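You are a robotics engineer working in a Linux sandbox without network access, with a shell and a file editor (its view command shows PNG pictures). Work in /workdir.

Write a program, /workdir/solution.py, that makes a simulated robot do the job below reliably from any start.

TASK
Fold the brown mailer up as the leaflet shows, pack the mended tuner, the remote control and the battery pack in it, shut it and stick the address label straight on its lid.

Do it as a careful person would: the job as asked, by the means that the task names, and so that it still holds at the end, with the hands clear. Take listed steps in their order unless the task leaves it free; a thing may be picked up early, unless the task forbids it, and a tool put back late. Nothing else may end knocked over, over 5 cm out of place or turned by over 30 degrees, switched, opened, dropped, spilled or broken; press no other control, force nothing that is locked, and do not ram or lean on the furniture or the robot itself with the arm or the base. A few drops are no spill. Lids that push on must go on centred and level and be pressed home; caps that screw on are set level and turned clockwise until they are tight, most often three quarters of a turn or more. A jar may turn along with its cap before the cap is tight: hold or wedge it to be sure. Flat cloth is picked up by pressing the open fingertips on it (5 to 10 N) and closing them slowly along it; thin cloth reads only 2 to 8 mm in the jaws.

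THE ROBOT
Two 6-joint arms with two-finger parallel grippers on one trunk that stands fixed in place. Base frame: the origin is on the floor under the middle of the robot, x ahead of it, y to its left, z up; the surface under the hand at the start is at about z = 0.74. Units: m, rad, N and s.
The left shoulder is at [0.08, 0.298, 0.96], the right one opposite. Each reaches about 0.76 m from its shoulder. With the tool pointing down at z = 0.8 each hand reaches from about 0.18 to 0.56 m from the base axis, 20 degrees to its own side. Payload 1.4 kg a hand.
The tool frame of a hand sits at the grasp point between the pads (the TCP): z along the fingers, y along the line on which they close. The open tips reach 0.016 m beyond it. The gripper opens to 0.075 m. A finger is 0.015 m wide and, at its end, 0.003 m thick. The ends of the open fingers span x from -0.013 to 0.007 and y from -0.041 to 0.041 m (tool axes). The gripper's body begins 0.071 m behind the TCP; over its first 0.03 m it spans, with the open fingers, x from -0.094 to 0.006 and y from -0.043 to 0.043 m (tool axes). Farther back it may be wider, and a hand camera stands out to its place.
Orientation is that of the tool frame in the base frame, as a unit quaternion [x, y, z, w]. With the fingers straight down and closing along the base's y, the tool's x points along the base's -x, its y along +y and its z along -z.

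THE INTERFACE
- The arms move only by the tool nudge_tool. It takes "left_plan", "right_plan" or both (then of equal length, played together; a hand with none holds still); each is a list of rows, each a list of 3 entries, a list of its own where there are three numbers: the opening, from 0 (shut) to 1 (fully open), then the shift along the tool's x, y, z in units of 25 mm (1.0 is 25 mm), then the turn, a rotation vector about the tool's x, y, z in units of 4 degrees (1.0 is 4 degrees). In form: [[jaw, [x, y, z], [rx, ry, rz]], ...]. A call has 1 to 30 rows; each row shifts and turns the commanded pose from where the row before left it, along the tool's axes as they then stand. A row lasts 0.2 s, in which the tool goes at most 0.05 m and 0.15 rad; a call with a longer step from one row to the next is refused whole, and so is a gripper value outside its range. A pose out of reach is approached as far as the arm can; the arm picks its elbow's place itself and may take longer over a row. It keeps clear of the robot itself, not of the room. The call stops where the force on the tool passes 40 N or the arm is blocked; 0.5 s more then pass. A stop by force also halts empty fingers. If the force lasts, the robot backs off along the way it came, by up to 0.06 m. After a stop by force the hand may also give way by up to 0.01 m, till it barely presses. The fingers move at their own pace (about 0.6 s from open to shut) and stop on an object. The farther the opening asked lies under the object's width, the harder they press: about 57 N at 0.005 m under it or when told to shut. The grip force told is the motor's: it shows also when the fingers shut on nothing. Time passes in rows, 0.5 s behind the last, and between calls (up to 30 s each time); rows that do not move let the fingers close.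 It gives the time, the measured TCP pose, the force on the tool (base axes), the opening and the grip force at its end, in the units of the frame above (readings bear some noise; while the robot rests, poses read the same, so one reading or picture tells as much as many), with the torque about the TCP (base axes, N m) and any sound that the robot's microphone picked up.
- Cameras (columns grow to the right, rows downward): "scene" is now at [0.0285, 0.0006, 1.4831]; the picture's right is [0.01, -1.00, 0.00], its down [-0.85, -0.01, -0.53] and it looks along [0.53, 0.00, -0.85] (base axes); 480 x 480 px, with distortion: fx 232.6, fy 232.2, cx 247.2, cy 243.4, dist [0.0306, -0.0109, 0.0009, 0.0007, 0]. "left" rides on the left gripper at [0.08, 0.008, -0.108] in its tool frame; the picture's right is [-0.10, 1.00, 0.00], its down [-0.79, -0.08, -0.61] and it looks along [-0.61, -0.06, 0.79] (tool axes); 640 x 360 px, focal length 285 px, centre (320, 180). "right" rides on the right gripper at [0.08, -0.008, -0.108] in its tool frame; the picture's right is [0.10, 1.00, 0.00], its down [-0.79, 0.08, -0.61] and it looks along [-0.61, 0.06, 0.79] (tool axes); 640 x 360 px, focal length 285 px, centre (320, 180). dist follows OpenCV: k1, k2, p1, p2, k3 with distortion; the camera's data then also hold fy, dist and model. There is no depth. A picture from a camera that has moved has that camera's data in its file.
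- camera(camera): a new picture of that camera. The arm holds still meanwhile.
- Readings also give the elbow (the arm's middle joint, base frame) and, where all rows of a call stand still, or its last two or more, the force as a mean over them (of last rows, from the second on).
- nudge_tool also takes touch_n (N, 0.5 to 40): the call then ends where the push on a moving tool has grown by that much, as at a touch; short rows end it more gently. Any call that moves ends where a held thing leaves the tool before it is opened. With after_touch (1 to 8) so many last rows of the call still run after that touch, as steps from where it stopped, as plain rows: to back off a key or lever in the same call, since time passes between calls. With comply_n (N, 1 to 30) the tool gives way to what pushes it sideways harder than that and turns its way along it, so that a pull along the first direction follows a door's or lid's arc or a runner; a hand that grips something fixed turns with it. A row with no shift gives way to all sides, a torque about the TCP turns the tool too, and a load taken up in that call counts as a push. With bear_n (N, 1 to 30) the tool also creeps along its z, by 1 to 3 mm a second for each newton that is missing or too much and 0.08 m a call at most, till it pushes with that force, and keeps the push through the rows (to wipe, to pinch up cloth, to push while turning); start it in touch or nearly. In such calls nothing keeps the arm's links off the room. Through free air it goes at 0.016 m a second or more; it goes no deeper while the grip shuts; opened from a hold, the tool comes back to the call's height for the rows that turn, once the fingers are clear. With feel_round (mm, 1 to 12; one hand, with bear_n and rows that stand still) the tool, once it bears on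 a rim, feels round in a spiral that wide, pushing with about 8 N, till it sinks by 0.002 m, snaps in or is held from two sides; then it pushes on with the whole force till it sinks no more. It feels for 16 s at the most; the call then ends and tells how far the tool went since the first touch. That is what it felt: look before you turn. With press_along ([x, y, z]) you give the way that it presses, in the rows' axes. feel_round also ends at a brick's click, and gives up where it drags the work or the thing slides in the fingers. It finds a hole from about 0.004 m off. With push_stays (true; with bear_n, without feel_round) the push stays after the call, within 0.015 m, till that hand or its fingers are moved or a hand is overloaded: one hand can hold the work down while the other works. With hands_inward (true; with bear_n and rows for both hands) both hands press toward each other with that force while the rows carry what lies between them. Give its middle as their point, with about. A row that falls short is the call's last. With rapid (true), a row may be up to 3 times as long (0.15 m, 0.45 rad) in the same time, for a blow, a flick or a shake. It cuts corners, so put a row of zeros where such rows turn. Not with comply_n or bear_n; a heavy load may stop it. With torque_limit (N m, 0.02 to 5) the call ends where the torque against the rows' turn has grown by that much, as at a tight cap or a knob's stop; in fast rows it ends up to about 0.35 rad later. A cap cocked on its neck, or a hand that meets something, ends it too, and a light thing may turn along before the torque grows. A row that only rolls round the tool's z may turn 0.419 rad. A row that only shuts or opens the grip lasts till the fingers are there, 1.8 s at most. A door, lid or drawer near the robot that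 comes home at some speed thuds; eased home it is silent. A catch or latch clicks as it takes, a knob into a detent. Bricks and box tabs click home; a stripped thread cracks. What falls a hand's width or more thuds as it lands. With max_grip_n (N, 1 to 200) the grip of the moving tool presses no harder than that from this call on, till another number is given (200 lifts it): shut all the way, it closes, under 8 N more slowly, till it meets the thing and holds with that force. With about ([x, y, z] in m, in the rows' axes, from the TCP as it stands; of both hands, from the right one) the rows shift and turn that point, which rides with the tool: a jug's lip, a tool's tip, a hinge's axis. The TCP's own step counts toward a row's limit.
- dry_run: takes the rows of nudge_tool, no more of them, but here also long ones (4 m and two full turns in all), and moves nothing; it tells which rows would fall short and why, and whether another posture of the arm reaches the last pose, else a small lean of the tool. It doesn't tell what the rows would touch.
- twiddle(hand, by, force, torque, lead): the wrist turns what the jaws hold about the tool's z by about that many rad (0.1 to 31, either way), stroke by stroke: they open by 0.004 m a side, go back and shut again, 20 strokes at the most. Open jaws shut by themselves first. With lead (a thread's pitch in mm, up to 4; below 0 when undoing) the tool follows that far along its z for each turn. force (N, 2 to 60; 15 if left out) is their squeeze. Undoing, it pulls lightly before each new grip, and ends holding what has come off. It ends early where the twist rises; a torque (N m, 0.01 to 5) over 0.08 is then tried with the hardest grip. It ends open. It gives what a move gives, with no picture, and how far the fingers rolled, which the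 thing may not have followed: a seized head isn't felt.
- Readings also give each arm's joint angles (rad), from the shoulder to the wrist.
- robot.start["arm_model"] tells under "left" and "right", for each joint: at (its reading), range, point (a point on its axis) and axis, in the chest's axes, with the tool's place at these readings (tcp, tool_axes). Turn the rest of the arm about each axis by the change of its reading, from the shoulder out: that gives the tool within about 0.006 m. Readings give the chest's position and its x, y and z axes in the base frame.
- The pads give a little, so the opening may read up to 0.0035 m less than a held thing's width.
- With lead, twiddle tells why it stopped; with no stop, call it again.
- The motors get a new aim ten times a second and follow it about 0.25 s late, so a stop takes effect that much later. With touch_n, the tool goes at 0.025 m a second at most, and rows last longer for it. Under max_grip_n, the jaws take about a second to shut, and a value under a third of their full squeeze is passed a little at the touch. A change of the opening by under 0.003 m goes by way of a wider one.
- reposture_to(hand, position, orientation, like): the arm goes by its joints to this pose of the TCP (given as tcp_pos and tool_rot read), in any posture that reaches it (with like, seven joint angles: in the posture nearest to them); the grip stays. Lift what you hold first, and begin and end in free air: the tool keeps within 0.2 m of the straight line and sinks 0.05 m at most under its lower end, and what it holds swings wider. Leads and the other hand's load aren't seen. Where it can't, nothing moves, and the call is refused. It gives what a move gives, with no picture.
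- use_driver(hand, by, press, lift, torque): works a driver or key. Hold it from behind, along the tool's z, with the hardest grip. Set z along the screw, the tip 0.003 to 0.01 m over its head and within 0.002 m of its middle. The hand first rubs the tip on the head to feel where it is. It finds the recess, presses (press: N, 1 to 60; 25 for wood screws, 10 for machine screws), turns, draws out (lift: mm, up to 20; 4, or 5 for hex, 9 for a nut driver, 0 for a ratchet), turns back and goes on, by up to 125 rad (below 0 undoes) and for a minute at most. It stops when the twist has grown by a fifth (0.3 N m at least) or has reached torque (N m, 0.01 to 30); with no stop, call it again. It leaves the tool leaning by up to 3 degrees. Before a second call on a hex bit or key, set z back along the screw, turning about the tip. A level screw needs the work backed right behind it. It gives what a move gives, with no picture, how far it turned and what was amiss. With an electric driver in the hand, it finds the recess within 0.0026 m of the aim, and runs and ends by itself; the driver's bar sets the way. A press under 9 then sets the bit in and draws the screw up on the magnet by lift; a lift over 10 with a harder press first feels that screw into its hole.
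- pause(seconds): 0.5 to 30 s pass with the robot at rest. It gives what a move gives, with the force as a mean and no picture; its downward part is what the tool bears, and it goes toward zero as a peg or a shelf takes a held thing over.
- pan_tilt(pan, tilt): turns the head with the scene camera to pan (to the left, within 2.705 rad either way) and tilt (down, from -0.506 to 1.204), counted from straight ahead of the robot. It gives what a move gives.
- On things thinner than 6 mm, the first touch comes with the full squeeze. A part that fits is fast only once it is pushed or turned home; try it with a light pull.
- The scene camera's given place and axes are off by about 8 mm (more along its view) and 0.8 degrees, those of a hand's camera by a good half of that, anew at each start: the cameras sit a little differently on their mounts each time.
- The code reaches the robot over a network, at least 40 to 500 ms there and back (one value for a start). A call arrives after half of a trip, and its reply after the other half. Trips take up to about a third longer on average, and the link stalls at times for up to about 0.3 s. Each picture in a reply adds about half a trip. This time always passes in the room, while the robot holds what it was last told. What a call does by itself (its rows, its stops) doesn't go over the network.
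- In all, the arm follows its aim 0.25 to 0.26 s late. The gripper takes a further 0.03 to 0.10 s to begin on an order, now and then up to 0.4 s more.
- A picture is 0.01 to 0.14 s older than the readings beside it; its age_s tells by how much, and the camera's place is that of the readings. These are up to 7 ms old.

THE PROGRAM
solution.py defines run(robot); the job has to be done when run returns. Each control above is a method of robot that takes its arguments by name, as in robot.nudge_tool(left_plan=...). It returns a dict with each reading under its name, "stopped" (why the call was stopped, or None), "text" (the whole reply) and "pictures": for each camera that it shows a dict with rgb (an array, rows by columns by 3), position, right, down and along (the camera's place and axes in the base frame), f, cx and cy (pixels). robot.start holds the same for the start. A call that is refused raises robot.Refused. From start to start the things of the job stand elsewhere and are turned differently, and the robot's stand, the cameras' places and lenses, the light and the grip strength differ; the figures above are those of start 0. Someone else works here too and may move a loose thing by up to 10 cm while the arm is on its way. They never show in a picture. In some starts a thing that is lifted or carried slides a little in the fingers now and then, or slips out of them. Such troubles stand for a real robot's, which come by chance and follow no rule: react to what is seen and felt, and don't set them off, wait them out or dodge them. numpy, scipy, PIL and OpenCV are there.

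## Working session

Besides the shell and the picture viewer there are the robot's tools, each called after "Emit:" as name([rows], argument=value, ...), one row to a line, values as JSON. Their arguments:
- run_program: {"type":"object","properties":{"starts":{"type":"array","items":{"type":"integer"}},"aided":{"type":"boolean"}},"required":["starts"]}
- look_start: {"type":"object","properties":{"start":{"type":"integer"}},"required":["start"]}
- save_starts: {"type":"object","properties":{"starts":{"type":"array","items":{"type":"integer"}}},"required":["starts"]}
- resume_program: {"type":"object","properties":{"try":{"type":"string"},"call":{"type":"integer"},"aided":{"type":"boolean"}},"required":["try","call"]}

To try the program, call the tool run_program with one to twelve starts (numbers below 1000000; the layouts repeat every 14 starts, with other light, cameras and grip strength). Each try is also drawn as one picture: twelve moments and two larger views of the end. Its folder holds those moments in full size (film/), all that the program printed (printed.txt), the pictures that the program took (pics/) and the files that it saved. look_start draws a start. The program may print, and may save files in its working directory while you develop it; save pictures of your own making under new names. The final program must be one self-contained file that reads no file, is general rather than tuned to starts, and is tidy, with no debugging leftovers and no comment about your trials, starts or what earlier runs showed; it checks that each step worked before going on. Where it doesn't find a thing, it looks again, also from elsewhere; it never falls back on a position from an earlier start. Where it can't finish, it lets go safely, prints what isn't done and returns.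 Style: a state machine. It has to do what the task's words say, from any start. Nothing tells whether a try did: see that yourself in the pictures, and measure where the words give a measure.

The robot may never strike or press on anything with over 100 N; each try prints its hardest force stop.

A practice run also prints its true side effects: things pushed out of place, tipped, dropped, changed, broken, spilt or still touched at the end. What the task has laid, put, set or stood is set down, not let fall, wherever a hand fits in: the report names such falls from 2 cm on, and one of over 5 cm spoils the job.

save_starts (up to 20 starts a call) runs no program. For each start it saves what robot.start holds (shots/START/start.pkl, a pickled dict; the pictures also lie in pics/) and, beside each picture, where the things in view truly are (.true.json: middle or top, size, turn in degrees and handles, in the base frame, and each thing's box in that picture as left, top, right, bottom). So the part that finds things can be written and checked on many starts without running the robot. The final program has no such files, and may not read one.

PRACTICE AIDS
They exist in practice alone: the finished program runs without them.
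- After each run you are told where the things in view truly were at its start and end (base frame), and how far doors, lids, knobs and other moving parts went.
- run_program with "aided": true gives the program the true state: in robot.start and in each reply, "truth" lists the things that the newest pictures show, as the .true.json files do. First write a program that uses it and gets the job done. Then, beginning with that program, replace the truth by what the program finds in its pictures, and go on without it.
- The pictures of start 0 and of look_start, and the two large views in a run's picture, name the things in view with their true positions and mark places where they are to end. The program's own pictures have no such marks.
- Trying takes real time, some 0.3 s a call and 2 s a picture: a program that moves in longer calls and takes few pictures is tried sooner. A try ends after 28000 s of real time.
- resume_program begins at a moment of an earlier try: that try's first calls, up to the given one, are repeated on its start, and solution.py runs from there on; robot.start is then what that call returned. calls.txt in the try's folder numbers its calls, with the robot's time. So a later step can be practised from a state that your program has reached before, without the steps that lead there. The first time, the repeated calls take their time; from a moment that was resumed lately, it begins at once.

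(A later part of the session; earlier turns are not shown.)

```bash
cd /workdir && cat src/a_motion.py src/b_cam.py src/d_mailer.py
```

```text
import numpy as np
import cv2
from scipy import ndimage
from scipy.optimize import least_squares
from scipy.spatial.transform import Rotation

# ---------------------------------------------------------------- geometry

X, Y, Z = np.eye(3)
HANDS = ("left", "right")
DOWN = np.diag([-1.0, 1.0, -1.0])
TIP = np.array([0.0, 0.0, 0.016])  # end of the fingers in the tool frame
JAW_MAX = 0.075


def vec(*v):
    return np.array(v, float)


def unit(v):
    return np.asarray(v, float) / np.linalg.norm(v)


def expm(w):
    return cv2.Rodrigues(np.asarray(w, float))[0]


def logm(R):
    return Rotation.from_matrix(R).as_rotvec()


def rot(axis, deg):
    return expm(unit(axis) * np.radians(deg))


def sind(deg):
    return np.sin(np.radians(deg))


def cosd(deg):
    return np.cos(np.radians(deg))


def wrap(deg, period=360.0):
    return (deg + period / 2) % period - period / 2


def ori(yaw=0.0, pitch=0.0, roll=0.0):
    """Fingers down, leaned by pitch toward the heading yaw, then rolled about themselves."""
    return rot(Z, yaw) @ rot(Y, -pitch) @ DOWN @ rot(Z, roll)


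def newton_step(misses, x, size=1e-5):
    """One Gauss-Newton step toward the least squares of misses(x)."""
    r = misses(x)
    J = np.array([misses(x + size * e) - r for e in np.eye(len(x))]).T / size
    return x - np.linalg.lstsq(J, r, rcond=None)[0]


class Failed(Exception):
    """A step did not work."""


# ---------------------------------------------------------------- arms

JOINTS = [0, 1, 3, 4, 5, 6]
STIFFNESS = vec(80, 80, 80, 10, 10, 10)  # N m / rad
LAG = vec(0, 0, 0, 0.45, 0.45, 0.45)  # rows by which the wrist follows later than the arm
PLAY = np.radians([0.22, 0.09, 0.0, 0.04, 0.09, 0.08])  # by which a link trails its motor
# An arm's errors: link angles minus motor readings (6), shift of the tool (3), shift and turn of the camera's mount (6).
ERROR_GUESS = np.r_[np.radians([0.0, 0.0, 0.4, 0.0, 0.0, 0.0]), np.zeros(9)]
ERROR_SPREAD = np.r_[np.radians([0.5, 0.5, 0.5, 3.0, 3.0, 3.0]), [0.002] * 3, [0.004] * 3, [0.008] * 3]
MIDDLE_POSTURE = vec(0.0, 0.55, 1.5, 0.9, 1.57, 0.0)
LIMIT_MARGIN = 0.10


class Pose:
    """Where the fingertips are to be, the opening, and the force that they are to exert."""

    def __init__(self, p, R, jaw=0.0, push=(0, 0, 0)):
        self.p, self.R, self.jaw, self.push = np.array(p, float), R, jaw, np.array(push, float)

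    def but(self, by=(0, 0, 0), jaw=None, push=(0, 0, 0)):
        return Pose(self.p + by, self.R, self.jaw if jaw is None else jaw, push)

    def toward(self, other, s):
        return Pose(self.p + s * (other.p - self.p), self.R @ expm(s * logm(self.R.T @ other.R)),
                    self.jaw + s * (other.jaw - self.jaw), self.push + s * (other.push - self.push))


class Arm:
    def __init__(self, start, hand):
        model, chest = start["arm_model"][hand], np.array(start["chest position"])
        self.hand = hand
        self.side = 1 if hand == "left" else -1
        self.q0 = np.array(model["at"])[JOINTS]
        self.limits = np.array(model["range"])[JOINTS] + [LIMIT_MARGIN, -LIMIT_MARGIN]
        self.limits[2, 0] = 0.42  # the elbow stays bent
        self.points = np.array(model["point"])[JOINTS] + chest
        self.axes = np.array([unit(model["axis"][j]) for j in JOINTS])
        self.R0 = Rotation.from_matrix(np.array(model["tool_axes"]).T).as_matrix()
        self.p0 = np.array(model["tcp"]) + chest + self.R0 @ TIP
        self.read(start)
        self.sent = Pose(self.p0 - self.R0 @ TIP, self.R0, self.width)
        self.way = np.zeros(6)
        self.set_errors(ERROR_GUESS)
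        self.miss = 0.0
        self.q_goal = self.drawn = self.q.copy()
        self.goal = Pose(*self.true_fk(self.q)[:2], self.width)

    def read(self, reply):
        self.q = np.array(reply[self.hand + "_joint angles"])[JOINTS]
        self.width = reply[self.hand + "_gripper_width"]
        self.force = np.array(reply[self.hand + "_ft_force"])

    def aim_is_reading(self, reply):
        self.sent = Pose(reply[self.hand + "_tcp_pos"], Rotation.from_quat(reply[self.hand + "_tool_rot"]).as_matrix(), self.sent.jaw)

    def fk(self, q):
        """Fingertip place, tool axes and Jacobian as the robot itself reckons them."""
        R, t = np.eye(3), np.zeros(3)
        points, axes = np.zeros((6, 3)), np.zeros((6, 3))
        for i in range(6):
            points[i], axes[i] = R @ self.points[i] + t, R @ self.axes[i]
            R = R @ expm(self.axes[i] * (q[i] - self.q0[i]))
            t = points[i] - R @ self.points[i]
        p = R @ self.p0 + t
        a, r = axes.T, (p - points).T
        return p, R @ self.R0, np.concatenate([a[[1, 2, 0]] * r[[2, 0, 1]] - a[[2, 0, 1]] * r[[1, 2, 0]], a])

    def set_errors(self, errors):
        self.errors, self.offset, self.mount = errors, errors[:6], errors[9:]
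        self.shift = errors[6:9] + self.fk(MIDDLE_POSTURE)[0] - self.fk(MIDDLE_POSTURE + self.offset)[0]

    def true_fk(self, q):
        p, R, J = self.fk(q + self.offset)
        return p + self.shift, R, J

    def solve(self, p, R, q=None):
        """Joint readings that bring the fingertips to a pose, and by how much they miss it."""
        q = (self.q_goal if q is None else q).copy()
        weight = vec(1, 1, 1, 0.1, 0.1, 0.1)
        for _ in range(60):
            pc, Rc, J = self.true_fk(q)
            e = weight * np.r_[p - pc, logm(R @ Rc.T)]
            J = weight[:, None] * J
            dq = np.linalg.solve(J.T @ J + 2e-5 * np.eye(6), J.T @ e)
            stuck = ((q <= self.limits[:, 0]) & (dq < 0)) | ((q >= self.limits[:, 1]) & (dq > 0))
            if stuck.any():
                J[:, stuck] = 0
                dq = np.linalg.solve(J.T @ J + 2e-5 * np.eye(6), J.T @ e)
            if np.abs(dq).max() < 1e-4:
                break
            q = np.clip(q + dq * min(1.0, 0.3 / np.abs(dq).max()), *self.limits.T)
        return q, np.linalg.norm(e)

    def friction(self, q):
        """How far each joint trails its aim (rad); the shoulder's share grows with its load."""
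        shoulder = np.clip(0.0165 + 0.016 * np.sin(q[1]), 0.010, 0.031)
        return vec(0.005, shoulder, 0.0175, 0.015, 0.0125, 0.0125) + PLAY

    @property
    def now(self):
        return Pose(*self.true_fk(self.q - PLAY * self.way)[:2], self.goal.jaw)

    def aims(self, poses, lead):
        """Aims for a run of poses; each joint's aim leads by its friction and by the push asked for."""
        aims = []
        if not self.goal.push.any():
            self.drawn = self.q - PLAY * self.way
        for pose in poses:
            q, miss = self.solve(pose.p, pose.R)
            self.miss = max(self.miss, miss)
            give = self.fk(q)[2][:3].T @ pose.push / STIFFNESS
            change = q + 0.2 * give - self.drawn
            moving = np.abs(change) > 0.002
            self.way = np.where(moving, np.sign(change), self.way)
            self.drawn = self.drawn + change * moving
            aim = np.clip(q + lead * self.way * self.friction(q) + give + LAG * (q - self.q_goal), *(self.limits + [-0.03, 0.03]).T)
            p, R, _ = self.fk(aim)
            aims.append(Pose(p - R @ TIP, R, pose.jaw))
            self.q_goal, self.goal = q, pose
        return aims

    def row(self, aim):
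        shift = self.sent.R.T @ (aim.p - self.sent.p)
        turn = np.degrees(logm(self.sent.R.T @ aim.R))
        self.sent = aim
        return [float(np.clip(aim.jaw / JAW_MAX, 0, 1)), (shift / 0.025).tolist(), (turn / 4).tolist()]


def between(first, keys, shift, turn, load=np.inf):
    """Fills in steps between keys, each {arm: Pose}, so that none is longer than the bounds."""
    last, steps = dict(first), []
    for key in keys:
        n = 1
        for arm, pose in key.items():
            was = last[arm]
            size = max(np.linalg.norm(pose.p - was.p) / shift, np.linalg.norm(logm(was.R.T @ pose.R)) / turn,
                       np.linalg.norm(pose.push - was.push) / load)
            n = max(n, int(np.ceil(size - 1e-6)))
        steps += [{arm: was.toward(key.get(arm, was), i / n) for arm, was in last.items()} for i in range(1, n + 1)]
        last.update(key)
    return steps


class Body:
    def __init__(self, robot):
        self.robot = robot
        self.arms = {hand: Arm(robot.start, hand) for hand in HANDS}
        self.left, self.right = self.arms["left"], self.arms["right"]
        self.reply = robot.start

    def take(self, reply):
        self.reply = reply
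        for arm in self.arms.values():
            arm.read(reply)
            if "commanded pose is now the measured one" in reply["text"]:
                arm.aim_is_reading(reply)
        for arm in self.arms.values():
            if arm.hand + " hand out of reach" in reply["text"]:
                self.agree_on_aim(arm)

    def agree_on_aim(self, arm):
        """After a row has fallen short the robot's aim is unknown: it is set to where the hand is."""
        arm.aim_is_reading(self.reply)
        try:
            self.take(self.robot.reposture_to(hand=arm.hand, position=self.reply[arm.hand + "_tcp_pos"],
                                              orientation=self.reply[arm.hand + "_tool_rot"], like=self.reply[arm.hand + "_joint angles"]))
        except self.robot.Refused as refusal:
            print("The hand's aim could not be set:", refusal)

    def move(self, *keys, speed=0.12, rest=1, lead=1.0, **options):
        """Goes through keys, each {arm: Pose}; the arms of one key arrive together."""
        arms = [arm for arm in self.arms.values() if any(arm in key for key in keys)]
        steps = between({arm: arm.goal for arm in arms}, keys, 0.2 * speed, min(0.1, 0.02 + speed), min(2.5, 40 * speed))
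        steps += steps[-1:] * rest
        for i in range(0, len(steps), 26):
            aims = zip(*[arm.aims([step[arm] for step in steps[i:i + 26]], lead) for arm in arms])
            aims = between({arm: arm.sent for arm in arms}, [dict(zip(arms, aim)) for aim in aims], 0.049, 0.148)
            for j in range(0, len(aims), 30):
                plans = {arm.hand + "_plan": [arm.row(aim[arm]) for aim in aims[j:j + 30]] for arm in arms}
                self.take(self.robot.nudge_tool(**plans, **options))


# ---------------------------------------------------------------- pictures

class View:
    """A picture with its camera; p and R (columns right, down, along) may be corrected afterwards."""

    def __init__(self, picture):
        self.rgb = np.asarray(picture["rgb"], np.uint8)
        self.p = np.array(picture["position"], float)
        self.R = Rotation.from_matrix(np.array([picture[k] for k in ("right", "down", "along")]).T).as_matrix()
        self.f = vec(picture["f"], picture.get("fy", picture["f"]))
        self.c = vec(picture["cx"], picture["cy"]) - 0.5
        self.dist = np.array(picture.get("dist", np.zeros(5)), float)
        self.size = self.rgb.shape[1::-1]

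    def project(self, points, p=None, R=None):
        local = (np.asarray(points) - (self.p if p is None else p)) @ (self.R if R is None else R)
        depth = np.maximum(local[..., 2], 1e-3)
        x, y = np.clip(local[..., 0] / depth, -2, 2), np.clip(local[..., 1] / depth, -2, 2)
        k1, k2, p1, p2, _ = self.dist
        r2 = np.minimum(x * x + y * y, 2.5)
        gain = 1 + k1 * r2 + k2 * r2 * r2
        xd = x * gain + 2 * p1 * x * y + p2 * (r2 + 2 * x * x)
        yd = y * gain + p1 * (r2 + 2 * y * y) + 2 * p2 * x * y
        return np.stack([xd, yd], -1) * self.f + self.c

    def rays(self, pixels):
        K = np.array([[self.f[0], 0, self.c[0]], [0, self.f[1], self.c[1]], [0, 0, 1]])
        xy = cv2.undistortPoints(np.asarray(pixels, float).reshape(-1, 1, 2), K, self.dist).reshape(-1, 2)
        return np.c_[xy, np.ones(len(xy))] @ self.R.T

    def on_level(self, pixels, z):
        rays = self.rays(pixels)
        return self.p + rays * ((z - self.p[2]) / rays[:, 2:])

    def inside(self, pixels, margin=0):
        return ((pixels >= margin) & (pixels <= np.array(self.size) - 1 - margin)).all(-1)

    def warp(self, points, image=None):
        """The picture's colours at a grid of points."""
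        uv = self.project(points).astype(np.float32)
        return cv2.remap(self.rgb if image is None else image, uv[..., 0], uv[..., 1], cv2.INTER_LINEAR)


# ---------------------------------------------------------------- the mailer as it folds

def panel_table():
    """Each panel's parent, hinge point, hinge axis and outline, all on the flat blank. Paired panels are (name, side)."""
    def both_sides(*half):
        return list(half) + [(u, -v) for u, v in half[::-1]]

    table = {"floor": (None, (0, 0), Y, both_sides((-0.064, 0.103), (0.064, 0.103))),
             "front": ("floor", (-0.064, 0), Y, both_sides((-0.064, 0.1005), (-0.137, 0.1005))),
             "back": ("floor", (0.064, 0), -Y, both_sides((0.064, 0.1005), (0.1377, 0.1005))),
             "lid": ("back", (0.1377, 0), -Y, both_sides((0.1377, 0.092), (0.262, 0.092))),
             "tuck": ("lid", (0.262, 0), -Y, both_sides((0.262, 0.088), (0.305, 0.088), (0.323, 0.08), (0.3295, 0.062)))}
    for s in (1, -1):
        def add(name, parent, hinge, *outline):
            table[name, s] = (parent, (0, s * hinge), s * X, [(u, s * v) for u, v in outline])

        for name, t in (("front", -1), ("back", 1)):
            ear = (0.067, 0.1005), (0.067, 0.157), (0.071, 0.161), (0.119, 0.161), (0.133, 0.136), (0.1346, 0.1005)
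            add(name + " ear", name, 0.1005, *[(t * u, v) for u, v in ear])
        add("outer", "floor", 0.103, (-0.0653, 0.103), (-0.0653, 0.1766), (0.0653, 0.1766), (0.0653, 0.103))
        add("top", ("outer", s), 0.1766, (-0.061, 0.1766), (-0.061, 0.1833), (0.061, 0.1833), (0.061, 0.1766))
        add("inner", ("top", s), 0.1833, (-0.061, 0.1833), (-0.058, 0.254), (0.058, 0.254), (0.061, 0.1833))
        add("wing", "lid", 0.092, (0.141, 0.092), (0.165, 0.132), (0.193, 0.157), (0.232, 0.157), (0.2554, 0.092))
    return {name: (parent, vec(*hinge, CARD / 2), axis, np.array([(u, v, CARD / 2) for u, v in outline]))
            for name, (parent, hinge, axis, outline) in table.items()}


PANELS = panel_table()


def placement(panel, folds):
    """The turn and shift that take a panel from the flat blank to where the folds (degrees by panel) put it."""
    parent, hinge, axis, _ = PANELS[panel]
    if parent is None:
        return np.eye(3), np.zeros(3)
    R, t = placement(parent, folds)
    turn = rot(axis, folds.get(panel, 0.0))
    return R @ turn, t + R @ (hinge - turn @ hinge)


def folded(panel, folds, points):
    R, t = placement(panel, folds)
    return np.asarray(points, float) @ R.T + t


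def crease_moment(deg, length):
    """The moment (N m) with which a crease of some length resists its first folding."""
    return 1.1 * length * np.clip(deg / 10, 0, 1)
```

```bash
cd /workdir && cat src/e_job.py src/dev.py src/exp32.py src/exp33.py src/exp34.py
```

```text
# ---------------------------------------------------------------- the job

TABLE = 0.74


class Job(Body):
    def __init__(self, robot):
        super().__init__(robot)
        self.box = None

    def parked(self, arm):
        return Pose([0.27, arm.side * 0.42, 0.95], ori(arm.side * 10), JAW_MAX)

    def look(self, arm=None):
        name = arm.hand if arm else "scene"
        picture = self.robot.camera(camera=name)["pictures"][name]
        return HandView(picture, arm) if arm else View(picture)

    def viewpoint(self, arm, target, R, distance):
        """The pose in which the hand's camera looks at a point from a distance."""
        camera, along = vec(0.08, 0.008 * arm.side, -0.124), unit([-0.61, -0.06 * arm.side, 0.79])
        return Pose(target - R @ (camera + distance * along), R, JAW_MAX)

    def find_blank(self):
        self.take(self.robot.pan_tilt(pan=0.0, tilt=1.05))
        self.move({arm: self.parked(arm) for arm in self.arms.values()}, speed=0.2)
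        self.box, score = match_creases(self.look(), Frame([0.35, 0, TABLE], 0), 0.2, np.arange(-50, 51, 2))

    def measure_arms(self):
        """Each hand's camera looks at the blank from several sides, which tells where the fingers truly are."""
        views, tips = [], {}
        for arm in self.arms.values():
            own = []
            for u, v, heading, pitch, roll, distance in ((0.0, 0.0, -30, -15, -10, 0.26), (0.01, 0.03, -70, 5, 20, 0.22),
                                                         (0.03, 0.0, -40, -10, 70, 0.22), (0.0, -0.06, -40, 20, 0, 0.21),
                                                         (0.13, 0.0, -10, 0, -20, 0.24), (0.02, 0.08, -10, -10, -40, 0.21)):
                R = ori(arm.side * heading, pitch, arm.side * roll)
                pose = self.viewpoint(arm, self.box.out([u, arm.side * v, 0]), R, distance)
                pose.p[0] += max(0.0, 0.2 - (pose.p + R @ vec(0.09, 0, -0.124))[0], 0.21 - (pose.p - 0.2 * R[:, 2])[0])
                self.move({arm: pose}, speed=0.2, rest=2)
                view = self.look(arm)
                view.seen = find_creases(view, self.box, 0.02 if own else 0.045)
                own.append(view)
                self.box = fit_arms(own, self.box, {})
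            tips[arm] = find_fingertips(own)
            self.box = fit_arms(own, self.box, tips)
            for view in own:
                view.seen = find_creases(view, self.box, 0.01)
            views += own
            self.move({arm: arm.goal.but(by=0.08 * Z)}, {arm: self.parked(arm)}, speed=0.2)
        self.box = fit_arms(views, self.box, tips)
        self.views, self.tips = views, tips

    # -- poses and small skills

    def at(self, p, R, jaw=0.0, push=(0, 0, 0), finger=0):
        """A pose given in the mailer's axes; with finger 1 or -1, p is the place of that fingertip."""
        R = self.box.R @ R
        return Pose(self.box.out(p) - finger * jaw / 2 * R[:, 1], R, jaw, self.box.R @ vec(*push))

    def on(self, panel, folds, p, R, jaw=0.0, push=(0, 0, 0), finger=0):
        """A pose given on the flat blank, carried along with a panel."""
        turn, shift = placement(panel, folds)
        return self.at(turn @ vec(*p) + shift, turn @ R, jaw, turn @ vec(*push), finger)

    def hold_down(self, arm, pose, force):
        self.move({arm: pose.but(0.012 * Z)}, speed=0.15)
        self.move({arm: pose}, speed=0.025)
        self.move({arm: pose.but(push=-force * Z)})

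    def let_up(self, arm, height=0.03):
        self.move({arm: arm.goal.but()}, {arm: arm.goal.but(height * Z)})

    def pry(self, arm, hinge, outward, reach, length, R, angle):
        """Lifts the edge of a panel that lies on the table with the face of one finger, till its crease keeps a bend."""
        finger = np.sign(R[:, 1] @ outward)

        def edge(deg=0.0, along=0.0, down=0.0, beyond=0.0, above=0.0):
            ray, normal = cosd(deg) * outward + sind(deg) * Z, cosd(deg) * Z - sind(deg) * outward
            push = crease_moment(deg, length) / reach * normal - along * ray - down * Z
            return self.at(hinge + (reach + beyond) * ray + (above + 0.006 * abs(R[2, 0])) * Z, R, JAW_MAX, push, finger)

        def slipped():
            return (arm.goal.p - arm.now.p) @ self.box.R @ outward > 0.013

        self.move({arm: edge(beyond=0.005, above=0.03)}, speed=0.2)
        for most in (6, angle, angle, 6, angle, angle):
            self.move({arm: edge(beyond=0.005, above=0.008)})
            self.move({arm: edge(beyond=0.005)}, speed=0.02)
            self.move(*[{arm: edge(0, along, down)} for along, down in ((1, 0), (1, 7), (2, 0), (2, 7), (4, 5), (4.5, 0))], speed=0.04)
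            show(self, 'in', arm.hand[0])
            for deg in np.linspace(0, most, 2 + most // 12)[1:]:
                self.move({arm: edge(deg, 5.0)}, speed=0.03)
                show(self, f'arc{deg:.0f}', arm.hand[0])
                if slipped():
                    break
            else:
                deg = 0.5 * most
                self.move({arm: edge(deg, 3.0)}, {arm: edge(deg, beyond=0.004).but()}, speed=0.04)
                if most == angle:
                    return self.move({arm: edge(deg, beyond=0.012).but()}, {arm: edge(deg, beyond=0.012, above=0.04).but()})
            self.move({arm: edge(deg, beyond=0.01).but()})
            show(self, 'free', '')
        raise Failed("a panel's edge could not be lifted from the table")

# ---------------------------------------------------------------- development helpers
import pickle, time, io
_cks = open('cks.pkl', 'wb')
np.set_printoptions(precision=4, suppress=True, linewidth=220)
SHORT = {'front wall': 'F', 'back wall': 'B', 'lid': 'Lid', 'tuck flap': 'T', 'left front ear': 'lfe', 'right front ear': 'rfe', 'left back ear': 'lbe', 'right back ear': 'rbe',
         'left outer wall': 'lo', 'left wall top': 'lt', 'left inner wall': 'li', 'right outer wall': 'ro', 'right wall top': 'rt', 'right inner wall': 'ri', 'left lid wing': 'lw', 'right lid wing': 'rw'}
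TR = {}
FRESH = set()
_log = open('log.txt', 'w')
_print = print
def print(*a):
    _print(*a, file=_log, flush=True)
def note(r):
    FRESH.clear()
    for t in r.get('truth') or []:
        TR[t['name']] = t; FRESH.add(t['name'])
    extra = [l for l in r['text'].split('\n') if not l.startswith(('t:', 'left_', 'right_', 'chest', 'head', 'left joints', 'right joints', 'taken', 'stops so far'))]
    if extra: print('   !!', ' | '.join(extra)[:400])
_take = Body.take
def take(self, r):
    _take(self, r); note(r)
    for a in self.arms.values():
        if getattr(a, 'miss', 0) > 0.002: print('   !! miss', a.hand, round(a.miss, 4), a.q_goal); a.miss = 0
    b = io.BytesIO(); keep = self.__dict__.pop('views', None); _P(b).dump((self, dict(TR), self.robot.n))
    if keep is not None: self.views = keep
    pickle.dump((self.robot.n, b.getvalue()), _cks); _cks.flush()
    if HALT and r['stopped'] and ('limit' in r['text'] or 'blocked' in r['text']): show(self, 'HALT'); raise SystemExit
HALT = True
Body.take = take
def true_box():
    t = TR['brown mailer']
    return vec(*t['centre'][:2], 0.74), rot(Z, t['yaw'] + 90)
def show(b, tag='', who='lr'):
    t = TR['brown mailer']; o, R = b.box.o, b.box.R
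    s = ' '.join(f"{v}={TR['brown mailer ' + k]['now']:.0f}" for k, v in SHORT.items() if 'brown mailer ' + k in FRESH and abs(TR['brown mailer ' + k]['now']) > 0.5)
    if 'brown mailer back wall' not in FRESH:
        for k in ('left back ear', 'right back ear', 'lid'):
            e = TR.get('brown mailer ' + k)
            if 'brown mailer ' + k in FRESH and abs(e['now']) < 8:
                c = (vec(*e['centre']) - t['centre']) @ rot(Z, t['yaw'] + 90); sb = f" B~{np.degrees(np.arctan2(c[2], c[0] - 0.064)):.0f}"
        s += locals().get('sb', '')
    f = lambda v: '(' + ','.join(f'{x * 1000:.0f}' for x in v) + ')'
    print(f"#{b.robot.n} {b.reply['t']:.0f}s {tag}: box{f(t['centre'])} y{t['yaw'] + 90:.0f} t{t['tilt']} {s} |", ' '.join(f"{a.hand[0]}{f(R.T @ (a.now.p - o))}e{f(R.T @ (a.now.p - a.goal.p))}r{f(R.T @ np.degrees(logm(a.now.R @ a.goal.R.T)) / 1000)}F{f(R.T @ a.force / 1000)}" for a in b.arms.values() if a.hand[0] in who))
def cal_report(j):
    print('box', j.box.o, j.box.yaw, 'true', TR.get('brown mailer'))
    print([(len(v.seen[0]), round(float(np.median(abs(line_misses(v, j.box, v.seen)))), 1)) for v in j.views])
    for a in j.arms.values():
        v = next(v for v in j.views if v.arm is a)
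        print(a.hand, np.degrees(a.offset).round(1), (a.errors[6:12] * 1000).round(1), (v.project(finger_corners(v.width), *v.mounted()) - j.tips[a]).ravel().round(1))
class Spy:
    def __init__(s, robot): s.r = robot; s.n = 0; s.start = robot.start; s.Refused = robot.Refused; note(robot.start)
    def __getattr__(s, k):
        def f(**kw):
            s.n += 1
            r = getattr(s.r, k)(**kw)
            if k == 'camera': note(r)
            return r
        return f
class _P(pickle.Pickler):
    def persistent_id(s, o):
        if isinstance(o, Spy): return 'robot'
        if isinstance(o, type) and o.__module__ == Spy.__module__ and globals().get(o.__name__) is o: return o.__name__
def freeze(o, name):
    with open(name, 'wb') as f: _P(f).dump(o)
def thaw(name, robot=None):
    u = pickle.Unpickler.__new__(type('U', (pickle.Unpickler,), {'persistent_load': lambda s, k: robot if k == 'robot' else globals()[k]}))
    u.__init__(open(name, 'rb') if isinstance(name, str) else io.BytesIO(name)); return u.load()
def ck(j, name):
    freeze((j, dict(TR), j.robot.n), f'ck_{name}.pkl'); print(f'## checkpoint {name}: call {j.robot.n} t {j.reply["t"]}')
def stored(path, call):
    f = open(f'/workdir/runs/{path}/cks.pkl', 'rb'); got = None
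    while f.peek(1):
        n, b = pickle.load(f)
        if n <= call: got = b
    return got
def resume(robot, path, call=None):
    spy = Spy(robot); fresh = dict(TR)
    j, tr, spy.n = thaw(stored(path, call) if call else '/workdir/runs/' + path + '.pkl', spy); TR.update(tr); TR.update(fresh)
    spy.n = call or spy.n; j.__dict__.pop('views', None)
    if hasattr(type(robot), 'adopt'): robot.adopt(j)
    return j
def retrack(j):
    if hasattr(type(j.robot.r),'adopt'): return
    t=TR['brown mailer']
    if not hasattr(j,'bias'): j.bias=(j.box.o[:2]-t['centre'][:2],j.box.yaw-t['yaw'])
    j.box=Frame([*(j.bias[0]+t['centre'][:2]),TABLE],j.bias[1]+t['yaw'])
def side(s,lean,pitch): return rot(X,-s*lean)@ori(0,pitch)
def ear(j,A,t,ph,r=0.044,load=1.0,wall=90):
    s=A.side;name='front' if t<0 else 'back'
    Rp,sh=placement((name+' ear',s),{name:wall,(name+' ear',s):ph})
    p=Rp@vec(t*(0.1 if t<0 else 0.09),s*(0.1005+r),-0.005)+sh
    Rt=ori(-s*np.interp(ph,(90,165),(80,100)),48) if t<0 else side(s,np.interp(ph,(0,90,115,150),(62,68,68,50)),np.interp(ph,(30,110,150),(0,30,50)))
    return j.at(p,Rt,0,load*crease_moment(max(ph,0),0.067)/r*Rp[:,2])
def run(robot):
    j=resume(robot,'050_start12',137)
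    L,R=j.left,j.right;retrack(j)
    def P(jaw,down=0,up=0): return j.at((0.016,0.1005,0.014+up),side(1,0,38),jaw,(0,0,-down))
    j.move({L:P(0.03,0,0.004)},{L:P(0.007,0,0.004)},rest=3,speed=0.03);j.move({L:P(0.007,8)},speed=0.025);show(j,f'palm {L.width}')
    j.move({R:R.goal.but(jaw=0.04)},rest=4,max_grip_n=200)
    j.move({R:R.goal.but((0,-0.03,0.06))},{R:j.at((-0.02,-0.2,0.08),side(-1,55,10))},{R:ear(j,R,1,-20,0.09,0,70)},{R:ear(j,R,1,-30,0.035,0,70)},speed=0.15);retrack(j);show(j,'behind')
    j.move({R:j.at((0.068,-0.105,0.035),side(-1,70,0),0,(-2,0,0))},speed=0.04);show(j,'pushed')
    j.move({L:P(0,8)},rest=3,max_grip_n=200);show(j,f'clamp {L.width}')
    j.move({R:ear(j,R,1,-20,load=0)});retrack(j)
    for phs in ((0,30,60,90),(115,135,150),(165,),(178,)):
        j.move(*[{R:ear(j,R,1,ph)} for ph in phs],speed=0.06);show(j,f'ear{phs[-1]}')
    j.move(*[{R:ear(j,R,1,ph,load=l)} for ph,l in ((150,0.6),(120,0.3),(90,0),(70,0))],{R:j.at((0,-0.19,0.05),side(-1,60,15))},{R:ear(j,R,-1,-15,0.09,0)},{R:ear(j,R,-1,-25,load=0)});retrack(j);show(j,'ready')
    for phs in ((0,30,60,90),(115,135,150),(165,),(178,)):
        j.move(*[{R:ear(j,R,-1,ph)} for ph in phs],speed=0.06);show(j,f'ear{phs[-1]}')
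    j.move(*[{R:ear(j,R,-1,ph,load=l)} for ph,l in ((150,0.6),(120,0.3),(90,0),(60,0))],{R:j.at((0,-0.19,0.05),ori(80,48))});j.look();show(j,'done');j.look(R)
def side(s,lean,pitch): return rot(X,-s*lean)@ori(0,pitch)
def ear(j,A,t,ph,r=0.044,load=1.0,wall=90):
    s=A.side;name='front' if t<0 else 'back'
    Rp,sh=placement((name+' ear',s),{name:wall,(name+' ear',s):ph})
    p=Rp@vec(t*(0.1 if t<0 else 0.09),s*(0.1005+r),-0.005)+sh
    Rt=ori(-s*np.interp(ph,(90,165),(80,100)),48) if t<0 else side(s,np.interp(ph,(0,90,115,150),(62,68,68,50)),np.interp(ph,(30,110,150),(0,30,50)))
    return j.at(p,Rt,0,load*crease_moment(max(ph,0),0.067)/r*Rp[:,2])


def run(robot):
    j=resume(robot,'053_start12',159)
    L,R=j.left,j.right;retrack(j);s=-1
    def P(down,roll=0): return j.at(vec(0.012,0.103,0)+rot(X,-roll)@vec(0,-0.0025,0.012),rot(X,-1.15*roll)@side(1,0,38),0,(0,0,-down))
    def roll(al,be,a,b,push=(0,2,-2),top=95):
        f={('outer',s):al,('top',s):min(be,top),('inner',s):max(be-top,0)}
        Lp=folded(('inner',s),f,(-0.01,s*(0.1833+b),-0.0015));Tp=folded(('outer',s),f,(-0.01,s*(0.1766-a),0))
        d=Tp-Lp;lean=np.degrees(np.arctan2(-d[2],s*d[1]))
        return j.at((Lp+Tp)/2,side(s,lean,22),np.linalg.norm(d),push)
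    def single(al,lean,r):
        f={('outer',s):al}
        return j.at(folded(('outer',s),f,(-0.01,s*(0.103+r),-0.004)),side(s,lean,22),0,0.14/r*placement(('outer',s),f)[0][:,2])

    j.move({L:P(9),R:j.at((0.09,-0.1,0.12),side(-1,75,0))},{R:j.at((0.09,-0.19,0.12),side(-1,75,0))},{R:j.at((0.03,-0.266,0.1),side(-1,28,20))},speed=0.15);retrack(j)
    j.move({L:P(9,14)},speed=0.05);show(j,'leaned')
    j.move({R:j.at((0.03,-0.266,0.055),side(-1,28,20))},speed=0.05);j.move({R:j.at((0.02,-0.225,0.05),side(-1,40,22))},speed=0.05);show(j,'under')
    j.move({L:P(9,10),R:j.at((0.0,-0.185,0.042),side(-1,58,22))},speed=0.05);show(j,'10')
    j.move({L:P(9),R:single(42,68,0.065)},speed=0.05);retrack(j);show(j,'42')
    j.move({L:P(9),R:single(58,68,0.06)},{R:single(75,70,0.056)},speed=0.05);show(j,'75')
    j.move({R:roll(90,40,0.02,0.036)},speed=0.04);show(j,'40');retrack(j)
    for k in ((90,70,0.02,0.042),(90,95,0.022,0.045),(90,120,0.026,0.048),(90,150,0.035,0.048),(90,180,0.045,0.045)):
        j.move({R:roll(*k)},speed=0.04,max_grip_n=40);show(j,f'{k[:2]} w{R.width}')
    j.move({R:R.goal.but(jaw=0)},rest=3);show(j,f'shut {R.width}')
    j.move({R:R.goal.but(jaw=0.04)},rest=4,max_grip_n=200);show(j,f'open {R.width}');j.look()
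def side(s,lean,pitch): return rot(X,-s*lean)@ori(0,pitch)
def run(robot):
    j=resume(robot,'054_start12',174)
    L,R=j.left,j.right;retrack(j)
    def P(z,jaw,down=0): return j.at((0.035,-0.0995,z),side(-1,0,35),jaw,(0,0,-down))
    j.move({R:P(0.03,0.03)},speed=0.05)
    for d in (4,10,18):
        j.move({R:P(0.018,0.03,d)},speed=0.025);show(j,f'{d}')
    j.move({R:P(0.018,0.0,18)},rest=4,max_grip_n=200);show(j,f'squeeze {R.width}')
    j.move({R:P(0.018,0.03,18)},rest=3);show(j,f'open {R.width}')
    j.move({R:P(0.11,0.03)},speed=0.08);show(j,'off');print(j.reply['text'],list(j.reply))
    j.move({L:L.goal.but(jaw=0.04)},rest=3);j.move({L:L.goal.but(0.1*Z)});j.look();show(j,'free')
    j.take(j.robot.pause(seconds=20));j.look();show(j,'later')
```

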